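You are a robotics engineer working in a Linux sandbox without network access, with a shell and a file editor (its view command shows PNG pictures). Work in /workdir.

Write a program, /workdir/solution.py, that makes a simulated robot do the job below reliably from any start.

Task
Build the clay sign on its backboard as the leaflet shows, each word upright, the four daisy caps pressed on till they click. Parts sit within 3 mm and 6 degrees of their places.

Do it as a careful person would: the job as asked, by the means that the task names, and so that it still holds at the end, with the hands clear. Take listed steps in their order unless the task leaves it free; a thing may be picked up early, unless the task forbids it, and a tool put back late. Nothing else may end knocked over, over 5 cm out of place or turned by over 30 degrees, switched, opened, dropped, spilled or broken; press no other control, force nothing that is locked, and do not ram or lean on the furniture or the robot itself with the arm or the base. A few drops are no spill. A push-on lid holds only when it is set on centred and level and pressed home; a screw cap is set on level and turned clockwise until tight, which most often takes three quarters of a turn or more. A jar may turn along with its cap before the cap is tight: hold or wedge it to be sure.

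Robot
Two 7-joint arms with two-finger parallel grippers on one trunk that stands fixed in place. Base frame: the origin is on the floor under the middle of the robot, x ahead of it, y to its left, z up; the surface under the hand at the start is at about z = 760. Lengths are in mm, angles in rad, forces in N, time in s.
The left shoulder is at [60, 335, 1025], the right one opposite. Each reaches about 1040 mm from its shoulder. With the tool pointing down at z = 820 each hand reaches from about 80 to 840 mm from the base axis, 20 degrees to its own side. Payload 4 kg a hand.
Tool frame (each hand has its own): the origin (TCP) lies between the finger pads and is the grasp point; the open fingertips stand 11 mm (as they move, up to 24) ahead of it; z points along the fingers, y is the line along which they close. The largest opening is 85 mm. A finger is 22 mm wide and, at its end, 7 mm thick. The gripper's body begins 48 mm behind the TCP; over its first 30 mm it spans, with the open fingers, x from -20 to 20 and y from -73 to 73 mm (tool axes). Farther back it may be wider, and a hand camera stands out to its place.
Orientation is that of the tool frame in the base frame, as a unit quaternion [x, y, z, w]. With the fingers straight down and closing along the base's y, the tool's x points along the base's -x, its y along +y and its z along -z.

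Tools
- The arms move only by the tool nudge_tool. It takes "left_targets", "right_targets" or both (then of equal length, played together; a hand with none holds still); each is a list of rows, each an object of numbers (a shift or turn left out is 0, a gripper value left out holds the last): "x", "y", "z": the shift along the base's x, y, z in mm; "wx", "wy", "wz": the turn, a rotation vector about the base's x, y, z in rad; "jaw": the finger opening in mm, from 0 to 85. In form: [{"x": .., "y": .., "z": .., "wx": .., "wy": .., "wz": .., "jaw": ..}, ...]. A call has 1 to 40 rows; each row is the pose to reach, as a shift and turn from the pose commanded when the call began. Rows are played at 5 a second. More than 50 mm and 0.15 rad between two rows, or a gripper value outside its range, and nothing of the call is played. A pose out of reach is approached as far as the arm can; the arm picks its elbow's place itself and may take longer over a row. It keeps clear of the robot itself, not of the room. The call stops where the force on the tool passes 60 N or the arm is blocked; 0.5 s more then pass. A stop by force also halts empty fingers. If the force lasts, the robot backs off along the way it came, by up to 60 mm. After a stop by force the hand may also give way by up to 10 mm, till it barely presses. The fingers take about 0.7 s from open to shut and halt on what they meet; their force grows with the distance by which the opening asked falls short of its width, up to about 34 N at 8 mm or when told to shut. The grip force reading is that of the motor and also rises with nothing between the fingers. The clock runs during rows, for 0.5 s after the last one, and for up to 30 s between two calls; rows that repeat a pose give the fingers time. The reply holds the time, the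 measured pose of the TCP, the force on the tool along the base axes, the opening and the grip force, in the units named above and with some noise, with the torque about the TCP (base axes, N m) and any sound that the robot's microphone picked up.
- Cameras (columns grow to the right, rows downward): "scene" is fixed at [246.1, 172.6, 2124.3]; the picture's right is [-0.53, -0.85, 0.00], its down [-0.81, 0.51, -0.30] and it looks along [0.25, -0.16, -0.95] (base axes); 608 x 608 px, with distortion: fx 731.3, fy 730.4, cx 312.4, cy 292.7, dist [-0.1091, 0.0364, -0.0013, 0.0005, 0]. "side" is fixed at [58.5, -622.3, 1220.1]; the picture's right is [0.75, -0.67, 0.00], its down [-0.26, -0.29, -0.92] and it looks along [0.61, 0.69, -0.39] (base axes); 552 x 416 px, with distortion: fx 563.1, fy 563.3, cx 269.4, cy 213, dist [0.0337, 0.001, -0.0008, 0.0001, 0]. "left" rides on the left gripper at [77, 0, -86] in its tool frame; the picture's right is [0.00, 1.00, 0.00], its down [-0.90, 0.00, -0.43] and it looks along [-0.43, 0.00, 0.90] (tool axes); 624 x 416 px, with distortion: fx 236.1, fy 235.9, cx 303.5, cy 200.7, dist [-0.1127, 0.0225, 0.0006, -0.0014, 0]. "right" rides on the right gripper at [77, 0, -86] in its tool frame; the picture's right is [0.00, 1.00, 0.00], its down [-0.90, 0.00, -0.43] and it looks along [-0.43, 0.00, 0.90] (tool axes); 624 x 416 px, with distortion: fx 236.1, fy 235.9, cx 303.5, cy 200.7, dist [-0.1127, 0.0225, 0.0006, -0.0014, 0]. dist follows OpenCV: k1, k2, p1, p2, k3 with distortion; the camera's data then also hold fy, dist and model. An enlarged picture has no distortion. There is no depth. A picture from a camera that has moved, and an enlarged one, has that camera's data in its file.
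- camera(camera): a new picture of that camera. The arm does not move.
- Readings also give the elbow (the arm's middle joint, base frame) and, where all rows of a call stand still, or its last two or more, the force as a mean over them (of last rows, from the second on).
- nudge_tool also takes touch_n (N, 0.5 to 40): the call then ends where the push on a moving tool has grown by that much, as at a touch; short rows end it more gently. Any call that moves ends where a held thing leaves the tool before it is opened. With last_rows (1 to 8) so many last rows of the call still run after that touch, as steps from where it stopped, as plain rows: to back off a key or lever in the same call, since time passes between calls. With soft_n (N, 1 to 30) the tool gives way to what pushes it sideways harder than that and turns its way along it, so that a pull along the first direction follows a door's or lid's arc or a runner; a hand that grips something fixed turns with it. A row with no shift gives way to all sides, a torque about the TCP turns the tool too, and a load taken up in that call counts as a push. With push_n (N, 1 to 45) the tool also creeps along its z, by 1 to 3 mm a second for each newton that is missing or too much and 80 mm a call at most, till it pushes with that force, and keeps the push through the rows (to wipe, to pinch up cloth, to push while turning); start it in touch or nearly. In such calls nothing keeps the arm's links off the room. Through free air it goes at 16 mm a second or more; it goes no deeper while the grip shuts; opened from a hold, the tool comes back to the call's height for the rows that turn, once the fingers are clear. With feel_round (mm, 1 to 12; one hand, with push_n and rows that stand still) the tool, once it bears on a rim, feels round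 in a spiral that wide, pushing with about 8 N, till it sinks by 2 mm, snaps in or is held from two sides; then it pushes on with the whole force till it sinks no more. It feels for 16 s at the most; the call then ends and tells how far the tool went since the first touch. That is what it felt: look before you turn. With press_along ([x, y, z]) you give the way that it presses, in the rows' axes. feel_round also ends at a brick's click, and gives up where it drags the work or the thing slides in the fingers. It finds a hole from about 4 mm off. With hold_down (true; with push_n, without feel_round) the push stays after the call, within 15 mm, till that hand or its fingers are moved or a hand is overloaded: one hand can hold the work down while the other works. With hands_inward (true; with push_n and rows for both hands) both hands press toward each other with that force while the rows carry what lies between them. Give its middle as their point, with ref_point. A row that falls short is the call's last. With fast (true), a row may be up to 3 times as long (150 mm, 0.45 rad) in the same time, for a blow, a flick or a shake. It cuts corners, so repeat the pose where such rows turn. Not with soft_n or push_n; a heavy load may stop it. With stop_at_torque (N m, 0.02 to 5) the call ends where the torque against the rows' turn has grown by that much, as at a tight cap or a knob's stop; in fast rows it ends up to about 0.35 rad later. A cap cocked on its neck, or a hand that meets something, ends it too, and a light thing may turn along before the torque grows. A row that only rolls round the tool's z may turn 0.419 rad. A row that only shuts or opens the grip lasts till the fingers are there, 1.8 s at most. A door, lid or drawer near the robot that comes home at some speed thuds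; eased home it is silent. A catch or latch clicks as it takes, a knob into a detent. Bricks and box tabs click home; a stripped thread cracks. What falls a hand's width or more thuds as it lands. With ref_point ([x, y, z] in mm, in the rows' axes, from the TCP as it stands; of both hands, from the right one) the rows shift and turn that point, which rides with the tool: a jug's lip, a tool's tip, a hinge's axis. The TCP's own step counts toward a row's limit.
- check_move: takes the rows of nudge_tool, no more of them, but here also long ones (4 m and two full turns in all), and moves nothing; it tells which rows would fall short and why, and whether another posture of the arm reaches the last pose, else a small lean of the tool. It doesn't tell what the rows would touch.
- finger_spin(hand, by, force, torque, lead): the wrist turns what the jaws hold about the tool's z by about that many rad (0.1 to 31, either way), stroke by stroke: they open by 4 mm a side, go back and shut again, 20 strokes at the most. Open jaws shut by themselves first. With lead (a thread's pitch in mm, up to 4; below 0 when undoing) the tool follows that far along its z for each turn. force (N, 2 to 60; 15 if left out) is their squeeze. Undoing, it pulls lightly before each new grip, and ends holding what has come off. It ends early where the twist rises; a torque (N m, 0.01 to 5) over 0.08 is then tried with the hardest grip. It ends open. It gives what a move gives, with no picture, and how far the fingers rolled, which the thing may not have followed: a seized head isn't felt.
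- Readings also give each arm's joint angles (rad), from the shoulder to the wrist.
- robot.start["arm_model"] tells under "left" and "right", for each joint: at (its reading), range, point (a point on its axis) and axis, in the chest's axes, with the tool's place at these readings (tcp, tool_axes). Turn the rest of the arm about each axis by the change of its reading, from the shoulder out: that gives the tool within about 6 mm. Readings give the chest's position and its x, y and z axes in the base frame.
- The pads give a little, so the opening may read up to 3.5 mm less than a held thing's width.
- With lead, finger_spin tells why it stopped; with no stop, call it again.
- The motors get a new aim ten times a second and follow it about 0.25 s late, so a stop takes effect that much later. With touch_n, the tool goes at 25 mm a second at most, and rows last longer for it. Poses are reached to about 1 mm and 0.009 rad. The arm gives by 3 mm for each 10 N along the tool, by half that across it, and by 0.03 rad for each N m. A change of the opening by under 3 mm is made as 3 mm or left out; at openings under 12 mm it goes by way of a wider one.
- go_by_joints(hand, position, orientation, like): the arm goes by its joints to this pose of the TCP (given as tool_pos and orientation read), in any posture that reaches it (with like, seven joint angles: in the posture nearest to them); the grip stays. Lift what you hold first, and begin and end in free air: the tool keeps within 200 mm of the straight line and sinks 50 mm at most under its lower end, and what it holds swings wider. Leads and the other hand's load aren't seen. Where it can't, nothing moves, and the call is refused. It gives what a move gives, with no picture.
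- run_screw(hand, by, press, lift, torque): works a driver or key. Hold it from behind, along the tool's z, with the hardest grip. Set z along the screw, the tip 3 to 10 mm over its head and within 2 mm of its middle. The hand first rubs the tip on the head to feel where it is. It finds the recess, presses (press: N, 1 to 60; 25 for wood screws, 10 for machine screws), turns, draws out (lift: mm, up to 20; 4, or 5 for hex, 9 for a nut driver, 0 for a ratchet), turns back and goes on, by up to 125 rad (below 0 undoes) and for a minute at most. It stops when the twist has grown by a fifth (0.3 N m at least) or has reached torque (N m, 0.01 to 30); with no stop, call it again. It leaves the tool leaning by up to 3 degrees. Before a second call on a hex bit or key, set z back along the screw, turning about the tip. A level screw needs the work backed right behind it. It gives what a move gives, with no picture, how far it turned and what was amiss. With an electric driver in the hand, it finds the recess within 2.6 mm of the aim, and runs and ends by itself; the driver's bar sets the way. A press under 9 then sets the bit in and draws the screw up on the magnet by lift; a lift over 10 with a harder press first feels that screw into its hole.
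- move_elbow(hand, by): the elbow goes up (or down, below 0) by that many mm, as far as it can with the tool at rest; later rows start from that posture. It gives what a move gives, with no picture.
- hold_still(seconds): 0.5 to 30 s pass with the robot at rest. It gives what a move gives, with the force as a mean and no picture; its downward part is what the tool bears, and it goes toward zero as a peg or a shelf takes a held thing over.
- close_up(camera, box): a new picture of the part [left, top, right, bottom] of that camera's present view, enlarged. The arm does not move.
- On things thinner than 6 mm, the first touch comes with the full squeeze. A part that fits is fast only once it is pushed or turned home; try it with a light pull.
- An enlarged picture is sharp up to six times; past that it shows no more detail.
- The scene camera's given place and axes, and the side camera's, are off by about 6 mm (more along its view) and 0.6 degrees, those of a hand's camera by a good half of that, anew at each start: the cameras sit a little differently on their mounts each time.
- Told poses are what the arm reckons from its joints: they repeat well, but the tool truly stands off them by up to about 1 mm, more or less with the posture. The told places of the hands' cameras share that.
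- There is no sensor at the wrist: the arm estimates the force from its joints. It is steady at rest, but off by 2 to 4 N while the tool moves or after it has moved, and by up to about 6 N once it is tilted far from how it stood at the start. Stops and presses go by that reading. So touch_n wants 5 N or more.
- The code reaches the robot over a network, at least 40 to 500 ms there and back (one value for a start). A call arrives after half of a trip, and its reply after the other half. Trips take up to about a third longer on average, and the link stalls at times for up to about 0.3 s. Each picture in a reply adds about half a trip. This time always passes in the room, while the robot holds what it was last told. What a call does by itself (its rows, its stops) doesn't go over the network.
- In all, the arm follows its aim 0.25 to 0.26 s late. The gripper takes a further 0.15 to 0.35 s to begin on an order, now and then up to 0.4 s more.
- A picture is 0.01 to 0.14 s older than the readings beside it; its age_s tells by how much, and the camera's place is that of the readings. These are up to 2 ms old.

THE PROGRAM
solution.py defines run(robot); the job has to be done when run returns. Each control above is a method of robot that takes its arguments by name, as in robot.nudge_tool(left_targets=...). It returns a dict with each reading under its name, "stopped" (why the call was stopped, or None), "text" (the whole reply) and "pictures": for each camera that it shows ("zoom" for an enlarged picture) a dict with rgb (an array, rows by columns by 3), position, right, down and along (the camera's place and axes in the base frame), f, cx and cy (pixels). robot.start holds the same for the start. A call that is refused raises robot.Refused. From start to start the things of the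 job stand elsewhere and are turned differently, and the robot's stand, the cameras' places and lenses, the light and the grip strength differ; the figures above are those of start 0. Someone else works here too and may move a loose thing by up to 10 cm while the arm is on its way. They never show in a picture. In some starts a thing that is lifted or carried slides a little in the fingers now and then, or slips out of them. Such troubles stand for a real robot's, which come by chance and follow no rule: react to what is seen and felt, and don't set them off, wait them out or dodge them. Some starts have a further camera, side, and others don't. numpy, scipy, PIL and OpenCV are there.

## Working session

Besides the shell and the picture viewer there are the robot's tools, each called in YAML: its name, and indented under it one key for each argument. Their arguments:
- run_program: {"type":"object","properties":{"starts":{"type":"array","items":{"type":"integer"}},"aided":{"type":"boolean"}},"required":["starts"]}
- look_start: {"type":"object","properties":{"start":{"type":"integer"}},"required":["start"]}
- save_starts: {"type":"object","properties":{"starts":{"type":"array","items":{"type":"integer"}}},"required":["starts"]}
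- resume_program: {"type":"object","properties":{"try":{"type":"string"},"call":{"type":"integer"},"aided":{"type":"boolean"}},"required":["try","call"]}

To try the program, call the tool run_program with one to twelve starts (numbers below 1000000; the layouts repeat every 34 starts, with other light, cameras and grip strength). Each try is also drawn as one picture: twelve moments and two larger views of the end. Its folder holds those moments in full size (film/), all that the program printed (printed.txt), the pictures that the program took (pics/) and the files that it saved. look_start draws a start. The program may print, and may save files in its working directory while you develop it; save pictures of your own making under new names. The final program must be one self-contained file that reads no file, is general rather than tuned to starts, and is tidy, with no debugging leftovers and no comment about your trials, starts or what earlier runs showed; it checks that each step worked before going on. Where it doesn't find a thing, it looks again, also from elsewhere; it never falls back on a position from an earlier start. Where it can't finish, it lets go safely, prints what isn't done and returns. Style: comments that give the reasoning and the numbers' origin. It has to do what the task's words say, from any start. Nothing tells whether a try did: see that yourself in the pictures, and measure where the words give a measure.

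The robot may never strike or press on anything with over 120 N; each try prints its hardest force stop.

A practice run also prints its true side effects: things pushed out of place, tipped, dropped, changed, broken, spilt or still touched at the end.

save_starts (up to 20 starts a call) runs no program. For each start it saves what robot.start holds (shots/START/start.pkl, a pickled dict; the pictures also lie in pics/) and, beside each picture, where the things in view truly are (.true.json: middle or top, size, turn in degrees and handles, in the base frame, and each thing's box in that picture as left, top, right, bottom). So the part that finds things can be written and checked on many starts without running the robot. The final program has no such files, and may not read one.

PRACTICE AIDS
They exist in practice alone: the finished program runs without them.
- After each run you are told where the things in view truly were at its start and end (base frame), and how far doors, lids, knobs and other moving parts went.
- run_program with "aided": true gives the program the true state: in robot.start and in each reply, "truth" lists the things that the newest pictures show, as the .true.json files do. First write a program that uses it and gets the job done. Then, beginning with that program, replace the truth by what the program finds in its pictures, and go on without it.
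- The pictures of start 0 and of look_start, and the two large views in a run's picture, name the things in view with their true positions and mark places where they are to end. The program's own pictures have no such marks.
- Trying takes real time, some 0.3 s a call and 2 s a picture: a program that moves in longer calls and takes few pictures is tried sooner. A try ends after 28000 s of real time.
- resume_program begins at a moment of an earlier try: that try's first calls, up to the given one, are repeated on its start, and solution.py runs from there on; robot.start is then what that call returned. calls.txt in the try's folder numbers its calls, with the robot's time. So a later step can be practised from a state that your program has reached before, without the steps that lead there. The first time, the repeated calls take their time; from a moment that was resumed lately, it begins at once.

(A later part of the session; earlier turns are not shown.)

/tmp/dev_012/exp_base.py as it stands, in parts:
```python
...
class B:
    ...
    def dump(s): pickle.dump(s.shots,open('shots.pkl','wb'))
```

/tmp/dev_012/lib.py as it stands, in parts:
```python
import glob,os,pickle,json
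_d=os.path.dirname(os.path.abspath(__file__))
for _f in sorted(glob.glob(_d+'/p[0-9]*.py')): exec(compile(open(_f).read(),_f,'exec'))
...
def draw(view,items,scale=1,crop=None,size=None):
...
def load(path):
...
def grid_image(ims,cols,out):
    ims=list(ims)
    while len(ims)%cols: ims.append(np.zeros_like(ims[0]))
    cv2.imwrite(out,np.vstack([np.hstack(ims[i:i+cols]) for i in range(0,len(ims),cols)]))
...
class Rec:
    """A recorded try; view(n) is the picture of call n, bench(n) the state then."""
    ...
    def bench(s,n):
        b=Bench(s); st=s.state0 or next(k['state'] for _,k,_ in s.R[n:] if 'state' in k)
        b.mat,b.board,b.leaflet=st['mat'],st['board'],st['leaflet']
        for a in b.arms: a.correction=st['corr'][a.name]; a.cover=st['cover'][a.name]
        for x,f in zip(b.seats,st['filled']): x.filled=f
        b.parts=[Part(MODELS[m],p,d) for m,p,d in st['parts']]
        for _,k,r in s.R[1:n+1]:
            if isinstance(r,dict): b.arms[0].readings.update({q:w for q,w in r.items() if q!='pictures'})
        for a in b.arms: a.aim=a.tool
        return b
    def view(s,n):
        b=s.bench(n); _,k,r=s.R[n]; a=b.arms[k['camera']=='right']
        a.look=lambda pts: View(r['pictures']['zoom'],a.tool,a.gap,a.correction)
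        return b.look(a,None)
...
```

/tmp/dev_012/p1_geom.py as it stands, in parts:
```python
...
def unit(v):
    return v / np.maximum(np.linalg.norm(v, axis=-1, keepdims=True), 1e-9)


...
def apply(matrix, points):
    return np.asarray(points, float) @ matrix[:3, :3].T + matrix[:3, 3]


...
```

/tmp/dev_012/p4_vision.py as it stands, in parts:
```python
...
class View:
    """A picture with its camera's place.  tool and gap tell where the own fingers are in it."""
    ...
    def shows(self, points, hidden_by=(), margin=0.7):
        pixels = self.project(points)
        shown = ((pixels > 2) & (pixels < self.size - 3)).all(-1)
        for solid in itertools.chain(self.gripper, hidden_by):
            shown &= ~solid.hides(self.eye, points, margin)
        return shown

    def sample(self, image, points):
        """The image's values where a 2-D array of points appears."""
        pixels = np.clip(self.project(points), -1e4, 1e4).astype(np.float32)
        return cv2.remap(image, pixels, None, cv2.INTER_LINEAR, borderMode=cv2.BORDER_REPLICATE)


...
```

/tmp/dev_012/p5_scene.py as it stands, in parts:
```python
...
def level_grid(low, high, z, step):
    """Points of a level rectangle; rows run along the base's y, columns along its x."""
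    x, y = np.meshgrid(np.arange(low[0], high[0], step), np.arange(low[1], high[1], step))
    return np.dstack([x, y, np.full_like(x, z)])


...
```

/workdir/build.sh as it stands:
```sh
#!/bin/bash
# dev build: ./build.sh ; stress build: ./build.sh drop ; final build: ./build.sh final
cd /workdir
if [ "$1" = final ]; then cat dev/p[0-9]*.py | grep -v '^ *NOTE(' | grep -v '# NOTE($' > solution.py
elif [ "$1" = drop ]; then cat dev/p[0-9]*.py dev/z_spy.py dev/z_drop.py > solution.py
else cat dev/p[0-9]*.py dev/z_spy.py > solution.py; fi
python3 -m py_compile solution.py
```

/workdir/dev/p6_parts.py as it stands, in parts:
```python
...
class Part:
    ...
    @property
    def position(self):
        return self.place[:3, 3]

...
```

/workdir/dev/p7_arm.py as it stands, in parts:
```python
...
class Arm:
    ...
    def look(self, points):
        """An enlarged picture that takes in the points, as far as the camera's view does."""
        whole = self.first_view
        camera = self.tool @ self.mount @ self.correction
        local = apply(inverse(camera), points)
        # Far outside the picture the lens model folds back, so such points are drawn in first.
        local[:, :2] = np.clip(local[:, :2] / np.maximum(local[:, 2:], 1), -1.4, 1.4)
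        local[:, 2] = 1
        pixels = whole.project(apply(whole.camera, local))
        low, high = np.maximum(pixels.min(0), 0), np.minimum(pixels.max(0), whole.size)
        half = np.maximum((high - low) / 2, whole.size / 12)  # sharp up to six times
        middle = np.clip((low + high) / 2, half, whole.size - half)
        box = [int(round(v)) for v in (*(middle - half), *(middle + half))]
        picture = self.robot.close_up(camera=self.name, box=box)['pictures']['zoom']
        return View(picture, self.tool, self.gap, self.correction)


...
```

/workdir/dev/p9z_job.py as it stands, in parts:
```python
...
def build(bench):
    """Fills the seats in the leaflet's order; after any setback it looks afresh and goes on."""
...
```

run_program:
  starts: [104,106,110,117,118,119,121,122,124,125,127,130]
  aided: true

```text
start 104: the program ran to its end; ended at 1160 s after 557 calls; force stops 0; side effects: none; picture: runs/014_start104/film.png
truly, at the start (base frame, mm): long frame strip middle [693.0, 60.0, 773.0], turned -89.0 degrees; long frame strip middle [741.0, 55.0, 773.0], turned -91.0 degrees; short frame strip middle [551.0, -142.0, 773.0], turned 79.0 degrees; short frame strip middle [655.0, -244.0, 770.0], turned -71.0 degrees; short frame strip middle [581.0, -243.0, 772.0], turned -49.0 degrees; short frame strip middle [476.0, 31.0, 773.0], turned 152.0 degrees; word tile middle [653.0, 369.0, 774.0], turned 81.0 degrees; word tile middle [712.0, 250.0, 777.0], turned -95.0 degrees; word tile middle [491.0, 246.0, 777.0], turned -76.0 degrees; daisy cap middle [481.0, -190.0, 775.0], turned -71.0 degrees; daisy cap middle [680.0, -87.0, 775.0], turned 14.0 degrees; daisy cap middle [754.0, -120.0, 775.0], turned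 18.0 degrees; daisy cap middle [757.0, -230.0, 775.0], turned -126.0 degrees; sign backboard middle [589.0, 60.0, 783.0], turned -90.0 degrees; sign work board middle [620.0, 60.0, 764.0], turned -90.0 degrees
truly, at the end (base frame, mm): long frame strip middle [545.0, 61.0, 785.0], turned -90.0 degrees; long frame strip middle [618.0, 61.0, 785.0], turned -90.0 degrees; short frame strip middle [583.0, -46.0, 785.0], turned -89.0 degrees; short frame strip middle [582.0, 97.0, 785.0], turned 90.0 degrees; short frame strip middle [583.0, 25.0, 785.0], turned 90.0 degrees; short frame strip middle [581.0, 168.0, 785.0], turned -90.0 degrees; word tile middle [581.0, 133.0, 789.0], turned -88.0 degrees; word tile middle [582.0, 61.0, 789.0], turned -90.0 degrees; word tile middle [582.0, -11.0, 789.0], turned -90.0 degrees; daisy cap middle [619.0, -46.0, 797.0], turned -22.0 degrees; daisy cap middle [618.0, 168.0, 797.0], turned -99.0 degrees; daisy cap middle [546.0, -47.0, 797.0], turned 30.0 degrees; daisy cap middle [545.0, 168.0, 797.0], turned -37.0 degrees
truly, parts that move: cat's head turns from -20 (shut) to 20 (open) degrees: -0 at the start, -0 to -0 on the way, -0 at the end
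Setback: the right hand was made to drop its load.
Setback: the left hand was made to drop its load.
Setback: the left hand was made to drop its load.
Setback: the left hand was made to drop its load.
Setback: the left hand was made to drop its load.
Setback: no three-tree tile lies where one was seen.
Setback: the right hand was made to drop its load.
The sign is finished.

start 106: the program ran to its end; ended at 1431 s after 707 calls; force stops 0; side effects: none; picture: runs/014_start106/film.png
truly, at the start (base frame, mm): long frame strip middle [593.0, -40.0, 773.0], turned -89.0 degrees; long frame strip middle [641.0, -45.0, 773.0], turned -91.0 degrees; short frame strip middle [556.0, -283.0, 773.0], turned 84.0 degrees; short frame strip middle [603.0, -326.0, 773.0], turned -65.0 degrees; short frame strip middle [379.0, -143.0, 773.0], turned -30.0 degrees; short frame strip middle [544.0, -220.0, 773.0], turned 34.0 degrees; word tile middle [500.0, 153.0, 777.0], turned -88.0 degrees; word tile middle [636.0, 143.0, 777.0], turned 28.0 degrees; word tile middle [391.0, 208.0, 777.0], turned -176.0 degrees; daisy cap middle [357.0, -330.0, 766.0], turned 17.0 degrees; daisy cap middle [443.0, -328.0, 775.0], turned 13.0 degrees; daisy cap middle [664.0, -244.0, 775.0], turned -172.0 degrees; daisy cap middle [459.0, -294.0, 775.0], turned 110.0 degrees; sign backboard middle [489.0, -40.0, 783.0], turned -90.0 degrees; sign work board middle [520.0, -40.0, 764.0], turned -90.0 degrees; clay sign leaflet middle [804.0, -49.0, 893.0], turned -95.0 degrees
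truly, at the end (base frame, mm): long frame strip middle [445.0, -40.0, 785.0], turned -90.0 degrees; long frame strip middle [517.0, -39.0, 785.0], turned -90.0 degrees; short frame strip middle [481.0, 68.0, 785.0], turned -90.0 degrees; short frame strip middle [481.0, -3.0, 785.0], turned 90.0 degrees; short frame strip middle [481.0, -146.0, 785.0], turned -90.0 degrees; short frame strip middle [482.0, -75.0, 785.0], turned 90.0 degrees; word tile middle [482.0, 33.0, 789.0], turned -90.0 degrees; word tile middle [481.0, -40.0, 789.0], turned -90.0 degrees; word tile middle [482.0, -111.0, 789.0], turned -90.0 degrees; daisy cap middle [445.0, -147.0, 797.0], turned 22.0 degrees; daisy cap middle [517.0, -147.0, 797.0], turned 162.0 degrees; daisy cap middle [445.0, 68.0, 797.0], turned -111.0 degrees; daisy cap middle [517.0, 68.0, 797.0], turned 83.0 degrees
truly, parts that move: cat's head turns from -20 (shut) to 20 (open) degrees: -0 at the start, -0 to -0 on the way, -0 at the end
Setback: the left hand was made to drop its load.
Setback: the left hand was made to drop its load.
Setback: the right hand was made to drop its load.
Setback: the right hand was made to drop its load.
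Setback: the left hand was made to drop its load.
Setback: the left hand was made to drop its load.
Setback: the left hand was made to drop its load.
Setback: the right hand was made to drop its load.
Setback: the right hand was made to drop its load.
Setback: the right hand was made to drop its load.
Setback: the right hand was made to drop its load.
Setback: the right hand was made to drop its load.
Setback: the right hand was made to drop its load.
Setback: the right hand was made to drop its load.
The sign is finished.

start 110: the program ran to its end; ended at 1419 s after 671 calls; force stops 0; side effects: none; picture: runs/014_start110/film.png
truly, at the start (base frame, mm): long frame strip middle [693.0, -40.0, 773.0], turned -89.0 degrees; long frame strip middle [741.0, -45.0, 773.0], turned -91.0 degrees; short frame strip middle [506.0, -247.0, 773.0], turned 95.0 degrees; short frame strip middle [470.0, -186.0, 772.0], turned -80.0 degrees; short frame strip middle [475.0, -77.0, 773.0], turned 29.0 degrees; short frame strip middle [632.0, -309.0, 773.0], turned -62.0 degrees; word tile middle [682.0, 249.0, 777.0], turned -63.0 degrees; word tile middle [754.0, 116.0, 777.0], turned -9.0 degrees; word tile middle [528.0, 207.0, 777.0], turned 24.0 degrees; daisy cap middle [694.0, -351.0, 766.0], turned -38.0 degrees; daisy cap middle [481.0, -349.0, 770.0], turned -61.0 degrees; daisy cap middle [801.0, -68.0, 766.0], turned 46.0 degrees; daisy cap middle [801.0, -327.0, 766.0], turned 21.0 degrees; sign backboard middle [589.0, -40.0, 783.0], turned -90.0 degrees; sign work board middle [620.0, -40.0, 764.0], turned -90.0 degrees
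truly, at the end (base frame, mm): long frame strip middle [543.0, -40.0, 785.0], turned -91.0 degrees; long frame strip middle [616.0, -42.0, 785.0], turned -91.0 degrees; short frame strip middle [576.0, -148.0, 785.0], turned 89.0 degrees; short frame strip middle [579.0, -77.0, 785.0], turned -92.0 degrees; short frame strip middle [580.0, -5.0, 785.0], turned -91.0 degrees; short frame strip middle [582.0, 67.0, 785.0], turned 89.0 degrees; word tile middle [581.0, 31.0, 789.0], turned -90.0 degrees; word tile middle [577.0, -41.0, 789.0], turned -91.0 degrees; word tile middle [578.0, -112.0, 789.0], turned -92.0 degrees; daisy cap middle [612.0, -149.0, 797.0], turned -5.0 degrees; daisy cap middle [545.0, 67.0, 797.0], turned -38.0 degrees; daisy cap middle [618.0, 66.0, 797.0], turned -2.0 degrees; daisy cap middle [540.0, -147.0, 797.0], turned -90.0 degrees
truly, parts that move: cat's head turns from -20 (shut) to 20 (open) degrees: -0 at the start, -0 to -0 on the way, -0 at the end
Setback: the right hand was made to drop its load.
Setback: the left hand was made to drop its load.
Setback: the right hand was made to drop its load.
Setback: the left hand was made to drop its load.
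Setback: the left hand was made to drop its load.
Setback: the left hand was made to drop its load.
Setback: the right hand was made to drop its load.
Setback: the right hand was made to drop its load.
Setback: the left hand was made to drop its load.
Setback: the left hand was made to drop its load.
Setback: the right hand was made to drop its load.
Setback: the daisy cap has been moved.
The sign is finished.

start 117: the program ran to its end; ended at 1391 s after 599 calls; force stops 0; side effects: none; picture: runs/014_start117/film.png
truly, at the start (base frame, mm): long frame strip middle [693.0, -40.0, 773.0], turned -89.0 degrees; long frame strip middle [741.0, -45.0, 773.0], turned -91.0 degrees; short frame strip middle [468.0, -177.0, 772.0], turned 84.0 degrees; short frame strip middle [466.0, -327.0, 771.0], turned -132.0 degrees; short frame strip middle [484.0, -78.0, 773.0], turned -126.0 degrees; short frame strip middle [639.0, -272.0, 773.0], turned 54.0 degrees; word tile middle [467.0, 57.0, 776.0], turned 47.0 degrees; word tile middle [734.0, 126.0, 777.0], turned -54.0 degrees; word tile middle [527.0, 272.0, 774.0], turned 117.0 degrees; daisy cap middle [458.0, -249.0, 766.0], turned 66.0 degrees; daisy cap middle [709.0, -333.0, 775.0], turned -66.0 degrees; daisy cap middle [761.0, -199.0, 775.0], turned -55.0 degrees; daisy cap middle [579.0, -354.0, 766.0], turned 66.0 degrees; sign backboard middle [589.0, -40.0, 783.0], turned -90.0 degrees; sign work board middle [620.0, -40.0, 764.0], turned -90.0 degrees
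truly, at the end (base frame, mm): long frame strip middle [543.0, -41.0, 785.0], turned -90.0 degrees; long frame strip middle [616.0, -40.0, 785.0], turned -90.0 degrees; short frame strip middle [580.0, -148.0, 785.0], turned 90.0 degrees; short frame strip middle [580.0, 67.0, 785.0], turned -90.0 degrees; short frame strip middle [580.0, -4.0, 785.0], turned 90.0 degrees; short frame strip middle [580.0, -76.0, 785.0], turned 90.0 degrees; word tile middle [580.0, 31.0, 789.0], turned -89.0 degrees; word tile middle [607.0, 87.0, 792.0], turned -90.0 degrees; word tile middle [527.0, 272.0, 774.0], turned 117.0 degrees; daisy cap middle [458.0, -249.0, 766.0], turned 66.0 degrees; daisy cap middle [709.0, -333.0, 775.0], turned -66.0 degrees; daisy cap middle [761.0, -199.0, 775.0], turned -55.0 degrees; daisy cap middle [579.0, -354.0, 766.0], turned 66.0 degrees
truly, parts that move: cat's head turns from -20 (shut) to 20 (open) degrees: -0 at the start, -0 to -0 on the way, -0 at the end
Setback: the right hand was made to drop its load.
Setback: the right hand was made to drop its load.
Setback: the right hand was made to drop its load.
Setback: the left hand was made to drop its load.
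Setback: the left hand was made to drop its load.
Setback: the left hand was made to drop its load.
Setback: the left hand was made to drop its load.
Setback: no two-tree tile lies where one was seen.
Setback: no two-tree tile lies where one was seen.
Setback: no two-tree tile lies where one was seen.
Setback: no two-tree tile lies where one was seen.
Setback: no two-tree tile lies where one was seen.
Setback: no two-tree tile lies where one was seen.
Setback: no two-tree tile lies where one was seen.
Setback: no two-tree tile lies where one was seen.
Stopped: stuck.
Not done: two-tree tile, three-tree tile, lower left cap, lower right cap, upper left cap, upper right cap.

start 118: the program ran to its end; ended at 1379 s after 614 calls; force stops 0; side effects: none; picture: runs/014_start118/film.png
truly, at the start (base frame, mm): long frame strip middle [643.0, 60.0, 773.0], turned -89.0 degrees; long frame strip middle [691.0, 55.0, 773.0], turned -91.0 degrees; short frame strip middle [445.0, -252.0, 770.0], turned 16.0 degrees; short frame strip middle [591.0, -207.0, 773.0], turned 61.0 degrees; short frame strip middle [565.0, -120.0, 773.0], turned -89.0 degrees; short frame strip middle [666.0, -233.0, 773.0], turned -62.0 degrees; word tile middle [631.0, 363.0, 776.0], turned 112.0 degrees; word tile middle [678.0, 240.0, 777.0], turned -38.0 degrees; word tile middle [471.0, 309.0, 777.0], turned 74.0 degrees; daisy cap middle [632.0, -84.0, 775.0], turned 164.0 degrees; daisy cap middle [721.0, -253.0, 766.0], turned 71.0 degrees; daisy cap middle [745.0, -90.0, 766.0], turned -172.0 degrees; daisy cap middle [468.0, -97.0, 775.0], turned -78.0 degrees; sign backboard middle [539.0, 60.0, 783.0], turned -90.0 degrees; sign work board middle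 [570.0, 60.0, 764.0], turned -90.0 degrees
truly, at the end (base frame, mm): long frame strip middle [494.0, 60.0, 785.0], turned 90.0 degrees; long frame strip middle [566.0, 60.0, 785.0], turned -90.0 degrees; short frame strip middle [530.0, 167.0, 785.0], turned -90.0 degrees; short frame strip middle [530.0, 95.0, 785.0], turned -90.0 degrees; short frame strip middle [530.0, -48.0, 785.0], turned 91.0 degrees; short frame strip middle [530.0, 24.0, 785.0], turned 90.0 degrees; word tile middle [530.0, 132.0, 789.0], turned -90.0 degrees; word tile middle [530.0, 59.0, 789.0], turned -90.0 degrees; word tile middle [531.0, 45.0, 805.0], turned -47.0 degrees; daisy cap middle [632.0, -84.0, 775.0], turned 164.0 degrees; daisy cap middle [721.0, -253.0, 766.0], turned 71.0 degrees; daisy cap middle [745.0, -90.0, 766.0], turned -172.0 degrees; daisy cap middle [468.0, -97.0, 775.0], turned -78.0 degrees
truly, parts that move: cat's head turns from -20 (shut) to 20 (open) degrees: -0 at the start, -0 to -0 on the way, -0 at the end
Setback: the left hand was made to drop its load.
Setback: the left hand was made to drop its load.
Setback: the left hand was made to drop its load.
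Setback: the short frame strip has been moved.
Setback: the left hand was made to drop its load.
Setback: the left hand was made to drop its load.
Setback: the left hand was made to drop its load.
Setback: the left hand was made to drop its load.
Setback: no three-tree tile is in sight.
Setback: no three-tree tile is in sight.
Setback: no three-tree tile is in sight.
Setback: no three-tree tile is in sight.
Setback: no three-tree tile is in sight.
Setback: no three-tree tile is in sight.
Setback: no three-tree tile is in sight.
Setback: no three-tree tile is in sight.
Stopped: stuck.
Not done: three-tree tile, lower left cap, lower right cap, upper left cap, upper right cap.

start 119: the program ran to its end; ended at 1423 s after 552 calls; force stops 0; side effects: none; picture: runs/014_start119/film.png
truly, at the start (base frame, mm): long frame strip middle [643.0, 10.0, 773.0], turned -89.0 degrees; long frame strip middle [691.0, 5.0, 773.0], turned -91.0 degrees; short frame strip middle [651.0, -302.0, 770.0], turned -6.0 degrees; short frame strip middle [499.0, -258.0, 773.0], turned 147.0 degrees; short frame strip middle [574.0, -283.0, 773.0], turned 153.0 degrees; short frame strip middle [410.0, 10.0, 770.0], turned 153.0 degrees; word tile middle [470.0, 297.0, 777.0], turned 103.0 degrees; word tile middle [679.0, 228.0, 777.0], turned -150.0 degrees; word tile middle [429.0, 194.0, 777.0], turned -158.0 degrees; daisy cap middle [729.0, -298.0, 766.0], turned 83.0 degrees; daisy cap middle [642.0, -142.0, 775.0], turned 42.0 degrees; daisy cap middle [698.0, -189.0, 775.0], turned 30.0 degrees; daisy cap middle [638.0, -177.0, 775.0], turned 84.0 degrees; sign backboard middle [539.0, 10.0, 783.0], turned -90.0 degrees; sign work board middle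 [570.0, 10.0, 764.0], turned -90.0 degrees
truly, at the end (base frame, mm): long frame strip middle [494.0, 9.0, 785.0], turned -90.0 degrees; long frame strip middle [566.0, 10.0, 785.0], turned -90.0 degrees; short frame strip middle [530.0, -26.0, 785.0], turned 90.0 degrees; short frame strip middle [530.0, 45.0, 785.0], turned -90.0 degrees; short frame strip middle [530.0, 117.0, 785.0], turned -90.0 degrees; short frame strip middle [530.0, -98.0, 785.0], turned 90.0 degrees; word tile middle [530.0, 80.0, 789.0], turned -90.0 degrees; word tile middle [590.0, 50.0, 789.0], turned -90.0 degrees; word tile middle [429.0, 194.0, 777.0], turned -158.0 degrees; daisy cap middle [729.0, -298.0, 766.0], turned 83.0 degrees; daisy cap middle [642.0, -142.0, 775.0], turned 42.0 degrees; daisy cap middle [698.0, -189.0, 775.0], turned 30.0 degrees; daisy cap middle [638.0, -177.0, 775.0], turned 84.0 degrees
truly, parts that move: cat's head turns from -20 (shut) to 20 (open) degrees: -0 at the start, -0 to -0 on the way, -0 at the end
Setback: the right hand was made to drop its load.
Setback: the left hand was made to drop its load.
Setback: the left hand was made to drop its load.
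Setback: the left hand was made to drop its load.
Setback: no two-tree tile lies where one was seen.
Setback: no two-tree tile lies where one was seen.
Setback: no two-tree tile lies where one was seen.
Setback: no two-tree tile lies where one was seen.
Setback: no two-tree tile lies where one was seen.
Setback: no two-tree tile lies where one was seen.
Setback: no two-tree tile lies where one was seen.
Setback: no two-tree tile lies where one was seen.
Stopped: stuck.
Not done: two-tree tile, three-tree tile, lower left cap, lower right cap, upper left cap, upper right cap.

start 121: the program ran to its end; ended at 1419 s after 690 calls; force stops 0; side effects: none; picture: runs/014_start121/film.png
truly, at the start (base frame, mm): long frame strip middle [593.0, 110.0, 773.0], turned -89.0 degrees; long frame strip middle [641.0, 105.0, 773.0], turned -91.0 degrees; short frame strip middle [364.0, 72.0, 769.0], turned -167.0 degrees; short frame strip middle [430.0, -165.0, 773.0], turned 37.0 degrees; short frame strip middle [494.0, -185.0, 773.0], turned -70.0 degrees; short frame strip middle [607.0, -207.0, 768.0], turned -111.0 degrees; word tile middle [450.0, 306.0, 777.0], turned 63.0 degrees; word tile middle [612.0, 300.0, 777.0], turned -95.0 degrees; word tile middle [605.0, 403.0, 777.0], turned 27.0 degrees; daisy cap middle [436.0, -92.0, 775.0], turned 34.0 degrees; daisy cap middle [358.0, -23.0, 766.0], turned 178.0 degrees; daisy cap middle [653.0, -56.0, 775.0], turned -34.0 degrees; daisy cap middle [603.0, -111.0, 775.0], turned 105.0 degrees; sign backboard middle [489.0, 110.0, 783.0], turned -90.0 degrees; sign work board middle [520.0, 110.0, 764.0], turned -90.0 degrees; clay sign leaflet middle [809.0, 179.0, 893.0], turned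 -92.0 degrees
truly, at the end (base frame, mm): long frame strip middle [444.0, 111.0, 785.0], turned -90.0 degrees; long frame strip middle [516.0, 111.0, 785.0], turned -90.0 degrees; short frame strip middle [480.0, 4.0, 785.0], turned 90.0 degrees; short frame strip middle [480.0, 75.0, 785.0], turned -90.0 degrees; short frame strip middle [480.0, 147.0, 785.0], turned 89.0 degrees; short frame strip middle [481.0, 218.0, 785.0], turned 90.0 degrees; word tile middle [481.0, 182.0, 789.0], turned -90.0 degrees; word tile middle [480.0, 110.0, 789.0], turned -90.0 degrees; word tile middle [481.0, 39.0, 789.0], turned -90.0 degrees; daisy cap middle [517.0, 218.0, 797.0], turned 74.0 degrees; daisy cap middle [445.0, 218.0, 797.0], turned -26.0 degrees; daisy cap middle [516.0, 3.0, 797.0], turned -80.0 degrees; daisy cap middle [444.0, 4.0, 797.0], turned 34.0 degrees
truly, parts that move: cat's head turns from -20 (shut) to 20 (open) degrees: -0 at the start, -0 to -0 on the way, -0 at the end
Setback: the left hand was made to drop its load.
Setback: the left hand was made to drop its load.
Setback: the left hand was made to drop its load.
Setback: the left hand was made to drop its load.
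Setback: the left hand was made to drop its load.
Setback: the left hand was made to drop its load.
Setback: the left hand was made to drop its load.
Setback: the left hand was made to drop its load.
Setback: the left hand was made to drop its load.
Setback: the left hand was made to drop its load.
Setback: the left hand was made to drop its load.
Setback: the left hand was made to drop its load.
The sign is finished.

start 122: the program ran to its end; ended at 1258 s after 408 calls; force stops 0; side effects: none; picture: runs/014_start122/film.png
truly, at the start (base frame, mm): long frame strip middle [693.0, 110.0, 773.0], turned -89.0 degrees; long frame strip middle [741.0, 105.0, 773.0], turned -91.0 degrees; short frame strip middle [511.0, -82.0, 773.0], turned 119.0 degrees; short frame strip middle [469.0, 23.0, 771.0], turned 24.0 degrees; short frame strip middle [601.0, -110.0, 773.0], turned 115.0 degrees; short frame strip middle [663.0, -185.0, 773.0], turned -84.0 degrees; word tile middle [568.0, 424.0, 774.0], turned 152.0 degrees; word tile middle [712.0, 300.0, 777.0], turned -95.0 degrees; word tile middle [627.0, 312.0, 777.0], turned 85.0 degrees; daisy cap middle [476.0, -176.0, 775.0], turned -34.0 degrees; daisy cap middle [559.0, -198.0, 770.0], turned 18.0 degrees; daisy cap middle [751.0, -85.0, 775.0], turned -67.0 degrees; daisy cap middle [600.0, -169.0, 775.0], turned -180.0 degrees; sign backboard middle [589.0, 110.0, 783.0], turned -90.0 degrees; sign work board middle [620.0, 110.0, 764.0], turned -90.0 degrees
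truly, at the end (base frame, mm): long frame strip middle [579.0, 110.0, 788.0], turned -91.0 degrees; long frame strip middle [616.0, 110.0, 785.0], turned -90.0 degrees; short frame strip middle [511.0, -82.0, 773.0], turned 119.0 degrees; short frame strip middle [469.0, 23.0, 771.0], turned 24.0 degrees; short frame strip middle [601.0, -110.0, 773.0], turned 115.0 degrees; short frame strip middle [663.0, -185.0, 773.0], turned -84.0 degrees; word tile middle [568.0, 424.0, 774.0], turned 152.0 degrees; word tile middle [712.0, 300.0, 777.0], turned -95.0 degrees; word tile middle [627.0, 312.0, 777.0], turned 85.0 degrees; daisy cap middle [476.0, -176.0, 775.0], turned -34.0 degrees; daisy cap middle [559.0, -198.0, 770.0], turned 18.0 degrees; daisy cap middle [751.0, -85.0, 775.0], turned -67.0 degrees; daisy cap middle [600.0, -169.0, 775.0], turned -180.0 degrees
truly, parts that move: cat's head turns from -20 (shut) to 20 (open) degrees: -0 at the start, -0 to -0 on the way, -0 at the end
Setback: the left hand was made to drop its load.
Setback: no hand can take the long frame strip.
Setback: the left hand was made to drop its load.
Setback: no hand can take the long frame strip.
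Setback: no hand can take the long frame strip.
Setback: no hand can take the long frame strip.
Setback: no hand can take the long frame strip.
Setback: no hand can take the long frame strip.
Setback: no hand can take the long frame strip.
Setback: no hand can take the long frame strip.
Setback: no hand can take the long frame strip.
Stopped: stuck.
Not done: lower long strip, short strip 1, short strip 2, short strip 3, short strip 4, one-tree tile, two-tree tile, three-tree tile, lower left cap, lower right cap, upper left cap, upper right cap.

start 124: the program ran to its end; ended at 997 s after 539 calls; force stops 0; side effects: none; picture: runs/014_start124/film.png
truly, at the start (base frame, mm): long frame strip middle [643.0, -90.0, 773.0], turned -89.0 degrees; long frame strip middle [691.0, -95.0, 773.0], turned -91.0 degrees; short frame strip middle [648.0, -346.0, 773.0], turned 87.0 degrees; short frame strip middle [411.0, -399.0, 764.0], turned -148.0 degrees; short frame strip middle [630.0, -384.0, 773.0], turned 91.0 degrees; short frame strip middle [486.0, -360.0, 773.0], turned -34.0 degrees; word tile middle [531.0, 211.0, 776.0], turned -126.0 degrees; word tile middle [662.0, 100.0, 777.0], turned -95.0 degrees; word tile middle [419.0, 132.0, 776.0], turned -22.0 degrees; daisy cap middle [629.0, -233.0, 775.0], turned 71.0 degrees; daisy cap middle [542.0, -405.0, 766.0], turned 116.0 degrees; daisy cap middle [688.0, -296.0, 775.0], turned -1.0 degrees; daisy cap middle [744.0, -370.0, 766.0], turned -20.0 degrees; sign backboard middle [539.0, -90.0, 783.0], turned -90.0 degrees; sign work board middle [570.0, -90.0, 764.0], turned -90.0 degrees; clay sign leaflet middle [845.0, -137.0, 893.0], turned -90.0 degrees
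truly, at the end (base frame, mm): long frame strip middle [496.0, -89.0, 785.0], turned -90.0 degrees; long frame strip middle [568.0, -89.0, 785.0], turned -90.0 degrees; short frame strip middle [532.0, -196.0, 785.0], turned 90.0 degrees; short frame strip middle [532.0, -125.0, 785.0], turned 90.0 degrees; short frame strip middle [532.0, 18.0, 785.0], turned -90.0 degrees; short frame strip middle [532.0, -54.0, 785.0], turned 90.0 degrees; word tile middle [533.0, -19.0, 789.0], turned -91.0 degrees; word tile middle [532.0, -90.0, 789.0], turned -91.0 degrees; word tile middle [532.0, -160.0, 789.0], turned -90.0 degrees; daisy cap middle [568.0, 18.0, 797.0], turned 144.0 degrees; daisy cap middle [496.0, 18.0, 797.0], turned 146.0 degrees; daisy cap middle [496.0, -196.0, 797.0], turned 82.0 degrees; daisy cap middle [568.0, -196.0, 797.0], turned -145.0 degrees
Setback: the right hand was made to drop its load.
Setback: the right hand was made to drop its load.
Setback: the right hand was made to drop its load.
Setback: the left hand was made to drop its load.
Setback: the right hand was made to drop its load.
The sign is finished.

start 125: the program ran to its end; ended at 1796 s after 706 calls; force stops 0; side effects: none; picture: runs/014_start125/film.png
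truly, at the start (base frame, mm): long frame strip middle [693.0, 60.0, 773.0], turned -89.0 degrees; long frame strip middle [741.0, 55.0, 773.0], turned -91.0 degrees; short frame strip middle [676.0, -199.0, 773.0], turned 14.0 degrees; short frame strip middle [591.0, -245.0, 770.0], turned -113.0 degrees; short frame strip middle [460.0, 20.0, 770.0], turned 133.0 degrees; short frame strip middle [461.0, -107.0, 768.0], turned -178.0 degrees; word tile middle [668.0, 335.0, 777.0], turned 115.0 degrees; word tile middle [712.0, 250.0, 777.0], turned -95.0 degrees; word tile middle [501.0, 358.0, 777.0], turned -49.0 degrees; daisy cap middle [598.0, -120.0, 775.0], turned -56.0 degrees; daisy cap middle [756.0, -212.0, 775.0], turned -155.0 degrees; daisy cap middle [713.0, -104.0, 775.0], turned 59.0 degrees; daisy cap middle [504.0, -261.0, 766.0], turned -79.0 degrees; sign backboard middle [589.0, 60.0, 783.0], turned -90.0 degrees; sign work board middle [620.0, 60.0, 764.0], turned -90.0 degrees
truly, at the end (base frame, mm): long frame strip middle [546.0, 60.0, 785.0], turned -90.0 degrees; long frame strip middle [618.0, 61.0, 785.0], turned -90.0 degrees; short frame strip middle [582.0, -47.0, 785.0], turned -90.0 degrees; short frame strip middle [581.0, 96.0, 785.0], turned -89.0 degrees; short frame strip middle [582.0, 24.0, 785.0], turned 90.0 degrees; short frame strip middle [582.0, 168.0, 785.0], turned 90.0 degrees; word tile middle [582.0, 132.0, 789.0], turned -89.0 degrees; word tile middle [582.0, 60.0, 789.0], turned -90.0 degrees; word tile middle [582.0, -12.0, 789.0], turned -89.0 degrees; daisy cap middle [546.0, 168.0, 797.0], turned -83.0 degrees; daisy cap middle [546.0, -47.0, 797.0], turned -148.0 degrees; daisy cap middle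 [618.0, 168.0, 797.0], turned 68.0 degrees; daisy cap middle [618.0, -47.0, 797.0], turned -8.0 degrees
truly, parts that move: cat's head turns from -20 (shut) to 20 (open) degrees: -0 at the start, -0 to -0 on the way, -0 at the end
Setback: the left hand was made to drop its load.
Setback: the right hand was made to drop its load.
Setback: the left hand was made to drop its load.
Setback: no short frame strip lies where one was seen.
Setback: no short frame strip lies where one was seen.
Setback: no short frame strip lies where one was seen.
Setback: the right hand was made to drop its load.
Setback: the left hand was made to drop its load.
Setback: the left hand was made to drop its load.
Setback: the left hand was made to drop its load.
Setback: the left hand was made to drop its load.
The sign is finished.

start 127: the program ran to its end; ended at 1419 s after 579 calls; force stops 0; side effects: none; picture: runs/014_start127/film.png
truly, at the start (base frame, mm): long frame strip middle [693.0, -40.0, 773.0], turned -89.0 degrees; long frame strip middle [741.0, -45.0, 773.0], turned -91.0 degrees; short frame strip middle [530.0, -322.0, 773.0], turned -50.0 degrees; short frame strip middle [458.0, -333.0, 767.0], turned -155.0 degrees; short frame strip middle [496.0, 36.0, 773.0], turned -167.0 degrees; short frame strip middle [459.0, -109.0, 769.0], turned -160.0 degrees; word tile middle [546.0, 146.0, 777.0], turned -173.0 degrees; word tile middle [729.0, 166.0, 777.0], turned 51.0 degrees; word tile middle [495.0, 224.0, 777.0], turned -165.0 degrees; daisy cap middle [558.0, -233.0, 775.0], turned 105.0 degrees; daisy cap middle [738.0, -328.0, 775.0], turned -29.0 degrees; daisy cap middle [744.0, -188.0, 775.0], turned 82.0 degrees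; daisy cap middle [657.0, -333.0, 775.0], turned -6.0 degrees; sign backboard middle [589.0, -40.0, 783.0], turned -90.0 degrees; sign work board middle [620.0, -40.0, 764.0], turned -90.0 degrees
truly, at the end (base frame, mm): long frame strip middle [544.0, -40.0, 785.0], turned -90.0 degrees; long frame strip middle [616.0, -40.0, 785.0], turned -90.0 degrees; short frame strip middle [580.0, 67.0, 785.0], turned 90.0 degrees; short frame strip middle [579.0, -76.0, 785.0], turned 90.0 degrees; short frame strip middle [580.0, -148.0, 785.0], turned 90.0 degrees; short frame strip middle [580.0, -4.0, 785.0], turned 90.0 degrees; word tile middle [579.0, 31.0, 789.0], turned -90.0 degrees; word tile middle [634.0, 23.0, 793.0], turned -53.0 degrees; word tile middle [495.0, 224.0, 777.0], turned -165.0 degrees; daisy cap middle [558.0, -233.0, 775.0], turned 105.0 degrees; daisy cap middle [738.0, -328.0, 775.0], turned -29.0 degrees; daisy cap middle [744.0, -188.0, 775.0], turned 82.0 degrees; daisy cap middle [657.0, -333.0, 775.0], turned -6.0 degrees
truly, parts that move: cat's head turns from -20 (shut) to 20 (open) degrees: -0 at the start, -0 to -0 on the way, -0 at the end
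Setback: the right hand was made to drop its load.
Setback: the right hand was made to drop its load.
Setback: the right hand was made to drop its load.
Setback: the left hand was made to drop its load.
Setback: the left hand was made to drop its load.
Setback: no two-tree tile lies where one was seen.
Setback: no two-tree tile lies where one was seen.
Setback: no two-tree tile lies where one was seen.
Setback: no two-tree tile lies where one was seen.
Setback: no two-tree tile lies where one was seen.
Setback: no two-tree tile lies where one was seen.
Setback: no two-tree tile lies where one was seen.
Setback: no two-tree tile lies where one was seen.
Stopped: stuck.
Not done: two-tree tile, three-tree tile, lower left cap, lower right cap, upper left cap, upper right cap.

start 130: the program ran to its end; ended at 1438 s after 742 calls; force stops 0; side effects: none; picture: runs/014_start130/film.png
truly, at the start (base frame, mm): long frame strip middle [643.0, -40.0, 773.0], turned -89.0 degrees; long frame strip middle [691.0, -45.0, 773.0], turned -91.0 degrees; short frame strip middle [430.0, -276.0, 773.0], turned -176.0 degrees; short frame strip middle [580.0, -285.0, 773.0], turned 72.0 degrees; short frame strip middle [619.0, -345.0, 771.0], turned 156.0 degrees; short frame strip middle [462.0, -351.0, 770.0], turned -28.0 degrees; word tile middle [526.0, 242.0, 777.0], turned -159.0 degrees; word tile middle [684.0, 146.0, 777.0], turned 62.0 degrees; word tile middle [622.0, 255.0, 777.0], turned 23.0 degrees; daisy cap middle [574.0, -244.0, 775.0], turned 81.0 degrees; daisy cap middle [728.0, -295.0, 770.0], turned 111.0 degrees; daisy cap middle [728.0, -82.0, 770.0], turned 90.0 degrees; daisy cap middle [668.0, -317.0, 775.0],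 turned -67.0 degrees; sign backboard middle [539.0, -40.0, 783.0], turned -90.0 degrees; sign work board middle [570.0, -40.0, 764.0], turned -90.0 degrees
truly, at the end (base frame, mm): long frame strip middle [496.0, -40.0, 785.0], turned -90.0 degrees; long frame strip middle [568.0, -39.0, 785.0], turned -90.0 degrees; short frame strip middle [532.0, 68.0, 785.0], turned -90.0 degrees; short frame strip middle [532.0, -4.0, 785.0], turned 90.0 degrees; short frame strip middle [532.0, -147.0, 785.0], turned 90.0 degrees; short frame strip middle [533.0, -75.0, 785.0], turned -90.0 degrees; word tile middle [532.0, 32.0, 789.0], turned -89.0 degrees; word tile middle [533.0, -40.0, 789.0], turned -90.0 degrees; word tile middle [533.0, -111.0, 789.0], turned -90.0 degrees; daisy cap middle [568.0, 68.0, 797.0], turned -103.0 degrees; daisy cap middle [496.0, 68.0, 797.0], turned -156.0 degrees; daisy cap middle [497.0, -147.0, 797.0], turned -138.0 degrees; daisy cap middle [569.0, -147.0, 797.0], turned -61.0 degrees
truly, parts that move: cat's head turns from -20 (shut) to 20 (open) degrees: -0 at the start, -0 to -0 on the way, -0 at the end
Setback: the right hand was made to drop its load.
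Setback: the left hand was made to drop its load.
Setback: the left hand was made to drop its load.
Setback: the left hand was made to drop its load.
Setback: the right hand was made to drop its load.
Setback: the left hand was made to drop its load.
Setback: the left hand was made to drop its load.
Setback: the left hand was made to drop its load.
Setback: the right hand was made to drop its load.
Setback: the right hand was made to drop its load.
Setback: the fingers met something beside the daisy cap.
Setback: the left hand was made to drop its load.
The sign is finished.
```

```bash
cd /workdir; grep -h '>> DROP' runs/014_*/log.txt | awk '{print $3,$4}' | sort | uniq -c; cat > /tmp/t23.py <<'EOF'
exec(open('/workdir/dev/lib.py').read().replace("os.path.abspath(__file__)","'/workdir/dev/lib.py'"))
ims=[]
for run,c in (('014_start117',(607,87,792)),('014_start118',(531,45,805)),('014_start119',(590,50,789)),('014_start127',(634,23,793)),('014_start122',(579,110,788))):
    R=Rec(run); c=np.array(c,float); got=[]
    for n in range(len(R.R)-1,0,-1):
        name,k,r=R.R[n]
        if name=='close_up':
            p=r['pictures']['zoom']; d=c-np.array(p['position']); 
            if unit(d)@np.array(p['along'])>0.8: got.append((np.linalg.norm(d),n))
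        if n<len(R.R)-60: break
    ns=[n for _,n in sorted(got)[:2]]
    t=[t for t in R.R[ns[0]][2]['truth'] if np.linalg.norm(np.array(t['centre'])-c)<3]
    print(run,ns,t)
    ims+=[draw(R.view(n),[],crop=(c,70),size=380) for n in ns]
grid_image(ims[0::2]+ims[1::2],5,'/tmp/a.png')
EOF
python3 /tmp/t23.py
```

```text
     10 daisy cap
     23 long frame
     18 one-tree tile
     15 short frame
     11 three-tree tile
     15 two-tree tile
014_start117 [565, 598] [{'name': 'word tile', 'centre': [607.0, 87.0, 792.0], 'size': [55.0, 55.0, 16.0], 'yaw': -90.0, 'tilt': 41, 'foot_top_z': [768.0, 816.0]}]
014_start118 [571, 598] [{'name': 'word tile', 'centre': [531.0, 45.0, 805.0], 'size': [55.0, 55.0, 16.0], 'yaw': -47.0, 'tilt': 0, 'foot_top_z': [797.0, 813.0]}]
014_start119 [551, 518] [{'name': 'word tile', 'centre': [590.0, 50.0, 789.0], 'size': [55.0, 55.0, 16.0], 'yaw': -90.0, 'tilt': 31, 'foot_top_z': [768.0, 811.0]}]
014_start127 [578, 545] [{'name': 'word tile', 'centre': [634.0, 23.0, 793.0], 'size': [55.0, 55.0, 16.0], 'yaw': -53.0, 'tilt': 27, 'foot_top_z': [768.0, 818.0]}]
014_start122 [374, 407] [{'name': 'long frame strip', 'centre': [579.0, 110.0, 788.0], 'size': [229.0, 14.0, 9.0], 'yaw': -91.0, 'tilt': 90, 'foot_top_z': [781.0, 795.0]}]
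```

View /tmp/a.png

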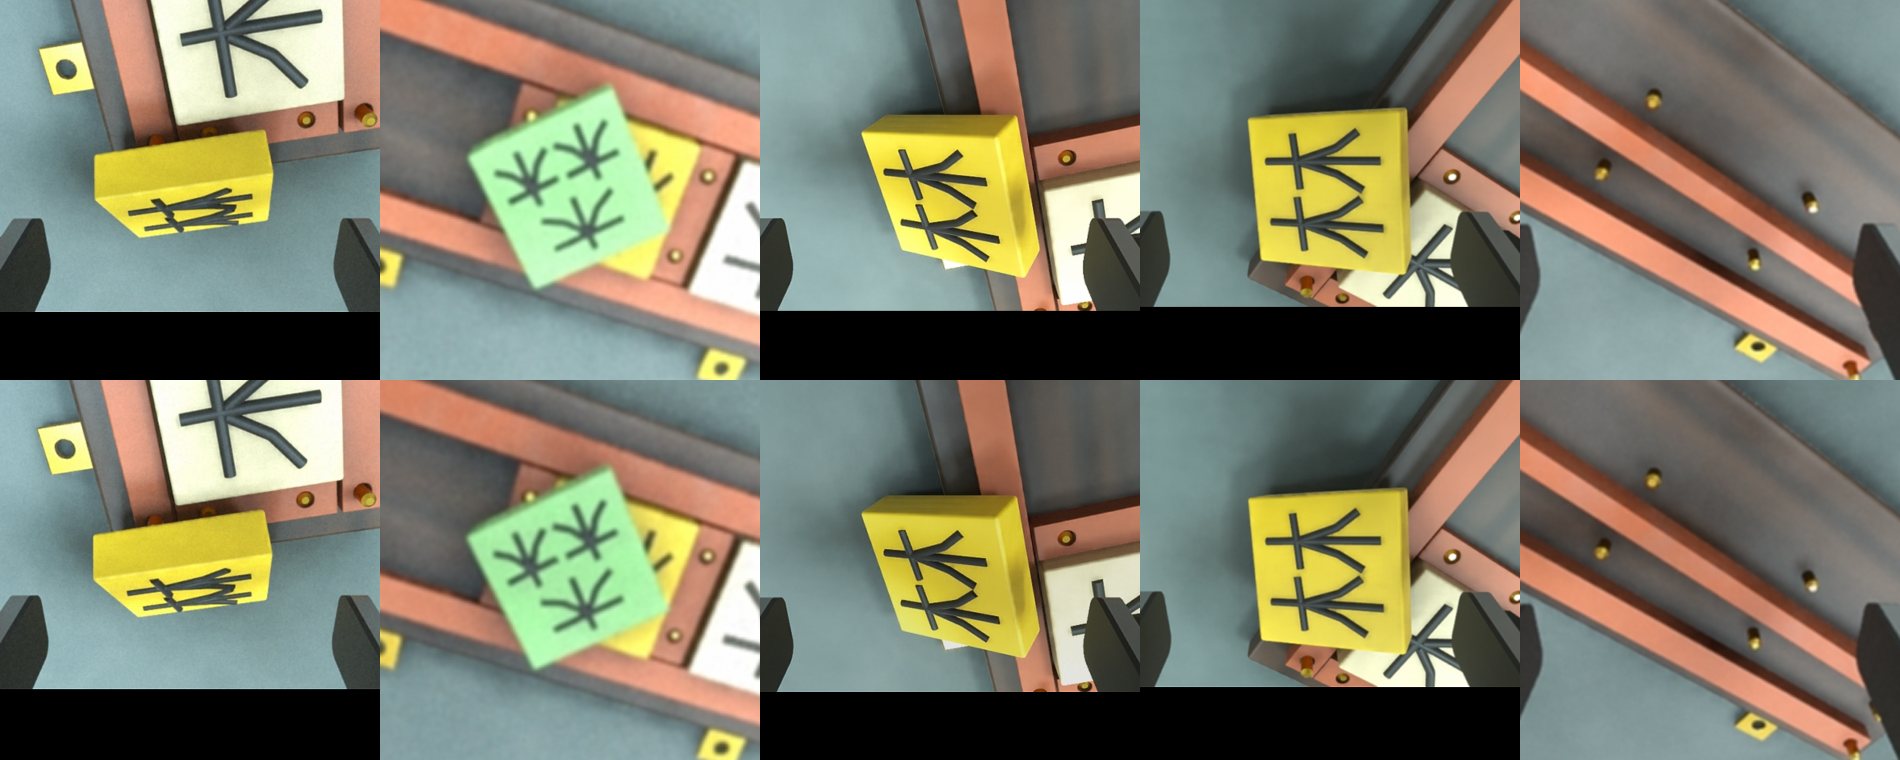

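```bash
cd /workdir
cat > /tmp/cases.py <<'EOF'
# collect every inspection (3 views + truth) of the stress runs
exec(open('/workdir/dev/lib.py').read().replace("os.path.abspath(__file__)","'/workdir/dev/lib.py'"))
import re,sys
out=[]
for f in sorted(glob.glob('/workdir/runs/%s_*/log.txt'%sys.argv[1])):
    run=f.split('/')[-2]; R=Rec(run); shots=[]
    for l in open(f):
        m=re.match(r'#(\d+) close_up',l)
        if m: shots.append(int(m[1]))
        m=re.match(r'>> inspect (.*?) \[(.*?)\] ([\d.]+) ',l)
        if m:
            ns=shots[-3:]; near=np.array(m[2].split(),float); b=R.bench(ns[-1])
            pics=[]
            for n in ns:
                bb=R.bench(n); a=bb.arms[R.R[n][1]['camera']=='right']; v=R.view(n)
                pics.append((R.R[n][2]['pictures']['zoom'],a.tool,a.gap,a.correction,v.cover))
            T=[t for n in ns for t in R.R[n][2].get('truth',[]) if t['name'].split()[-1]==m[1].split()[-1] and (t['name'][:4]==m[1][:4] or 'tile' in m[1])]
            T.sort(key=lambda t:np.linalg.norm(np.array(t['centre'])[:2]-near[:2]))
            out.append(dict(run=run,ns=ns,name=m[1],near=near,score=float(m[3]),pics=pics,truth=T[0] if T else None,state=R.R[ns[-1]][1]['state']))
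pickle.dump(out,open('/tmp/cases_%s.pkl'%sys.argv[1],'wb')); print(len(out))
EOF
python3 /tmp/cases.py 014; nproc
cat > /tmp/t24.py <<'EOF'
exec(open('/workdir/dev/lib.py').read().replace("os.path.abspath(__file__)","'/workdir/dev/lib.py'"))
C=pickle.load(open('/tmp/cases_014.pkl','rb')); done=set()
for c in sorted(C,key=lambda c:c['name']):
    if 'tile' in c['name'] and c['truth'] and c['truth']['tilt']==0 and (c['run'],c['name']) not in done:
        done.add((c['run'],c['name'])); row=[]
        for p in c['pics'][1:]:
            v=View(*p[:4]); g=np.array(c['truth']['centre'])+level_grid((-18,-18),(18,18),8,1.0)
            ch=(v.sample(v.channels,g)-p[4]).reshape(-1,4); ch=ch[ch[:,0]>np.median(ch[:,0])-0.1]
            row.append(np.median(ch,0))
        v=View(*c['pics'][0][:4]); g=apply(c['state']['mat'],level_grid((-250,-185),(250,-160),-9,3.0)); g=np.concatenate([g,apply(c['state']['mat'],level_grid((-250,160),(250,185),-9,3.0))]); ok=v.shows(g)
        print(c['run'],c['name'][:5],*row,'table',np.median((v.sample(v.channels,g)-c['pics'][0][4])[ok],0) if ok.any() else '')
EOF
python3 /tmp/t24.py
```

```text
282
2
014_start104 one-t [ 0.56  0.09  0.06 -0.15] [ 0.44  0.09  0.09 -0.18] table [ 0.08  0.11  0.13 -0.24]
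014_start106 one-t [ 0.48  0.1   0.   -0.11] [ 0.41  0.09  0.05 -0.14] table [ 0.39  0.02  0.07 -0.09]
014_start110 one-t [ 0.55  0.09  0.06 -0.14] [ 0.4   0.09  0.09 -0.18] table [-0.01  0.11  0.13 -0.24]
014_start119 one-t [ 0.53  0.08  0.01 -0.1 ] [ 0.36  0.08  0.06 -0.14] table [ 0.04  0.1   0.13 -0.23]
014_start121 one-t [ 0.54  0.09  0.02 -0.11] [ 0.55  0.1   0.04 -0.13] table [ 0.12  0.11  0.13 -0.24]
014_start125 one-t [ 0.56  0.08  0.06 -0.15] [ 0.44  0.09  0.09 -0.18] table [ 0.03  0.11  0.14 -0.25]
014_start127 one-t [ 0.52  0.09  0.01 -0.1 ] [ 0.42  0.09  0.08 -0.17] table [ 0.11  0.1   0.12 -0.22]
014_start130 one-t [ 0.38  0.08 -0.01 -0.07] [ 0.33  0.08  0.02 -0.1 ] table [ 0.09  0.1   0.13 -0.24]
014_start104 three [ 0.43 -0.05  0.15 -0.09] [ 0.12 -0.08  0.18 -0.1 ] table [ 0.02  0.1   0.13 -0.23]
014_start106 three [ 0.28  0.1   0.   -0.1 ] [ 0.23  0.03  0.06 -0.09] table [ 0.02  0.1   0.11 -0.21]
014_start110 three [ 0.39 -0.06  0.14 -0.08] [ 0.19 -0.09  0.18 -0.1 ] table [ 0.08  0.11  0.12 -0.23]
014_start118 three [ 0.4  -0.04  0.12 -0.08] [ 0.15 -0.08  0.16 -0.09] table [ 0.12  0.11  0.12 -0.23]
014_start121 three [ 0.37 -0.03  0.11 -0.08] [ 0.24 -0.08  0.16 -0.08] table [ 0.04  0.11  0.13 -0.24]
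014_start125 three [ 0.31 -0.08  0.17 -0.08] [ 0.06 -0.1   0.21 -0.11] table [-0.18  0.11  0.13 -0.24]
014_start130 three [ 0.3   0.08 -0.01 -0.07] [ 0.2  -0.07  0.15 -0.08] table [ 0.11  0.1   0.12 -0.23]
014_start104 two-t [ 0.41  0.11  0.34 -0.45] [ 0.23  0.13  0.43 -0.56] table [ 0.01  0.11  0.14 -0.24]
014_start106 two-t [ 0.39  0.1   0.2  -0.3 ] [ 0.23  0.1   0.27 -0.37] table [-0.1   0.1   0.13 -0.23]
014_start110 two-t [ 0.38  0.12  0.42 -0.53] [ 0.27  0.13  0.44 -0.56] table [-0.15  0.11  0.13 -0.23]
014_start117 two-t [ 0.33  0.1   0.27 -0.37] [ 0.24  0.1   0.38 -0.48] table [-0.11  0.11  0.13 -0.24]
014_start118 two-t [ 0.42  0.09  0.27 -0.36] [ 0.27  0.11  0.41 -0.51] table [-0.04  0.1   0.13 -0.24]
014_start119 two-t [ 0.32  0.08  0.14 -0.22] [ 0.28  0.09  0.31 -0.4 ] table [-0.09  0.1   0.13 -0.23]
014_start121 two-t [ 0.44  0.09  0.28 -0.37] [ 0.29  0.11  0.43 -0.54] table [-0.04  0.1   0.14 -0.24]
014_start124 two-t [ 0.32  0.11  0.2  -0.31] [ 0.23  0.11  0.31 -0.42] table [-0.03  0.1   0.14 -0.24]
014_start125 two-t [ 0.41  0.1   0.36 -0.46] [ 0.23  0.12  0.34 -0.46] table [-0.01  0.11  0.14 -0.25]
014_start127 two-t [ 0.35  0.09  0.21 -0.3 ] [ 0.25  0.11  0.38 -0.49] table [-0.07  0.1   0.13 -0.24]
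014_start130 two-t [ 0.29  0.08  0.18 -0.26] [ 0.12  0.08  0.32 -0.4 ] table [-0.03  0.1   0.13 -0.24]
```

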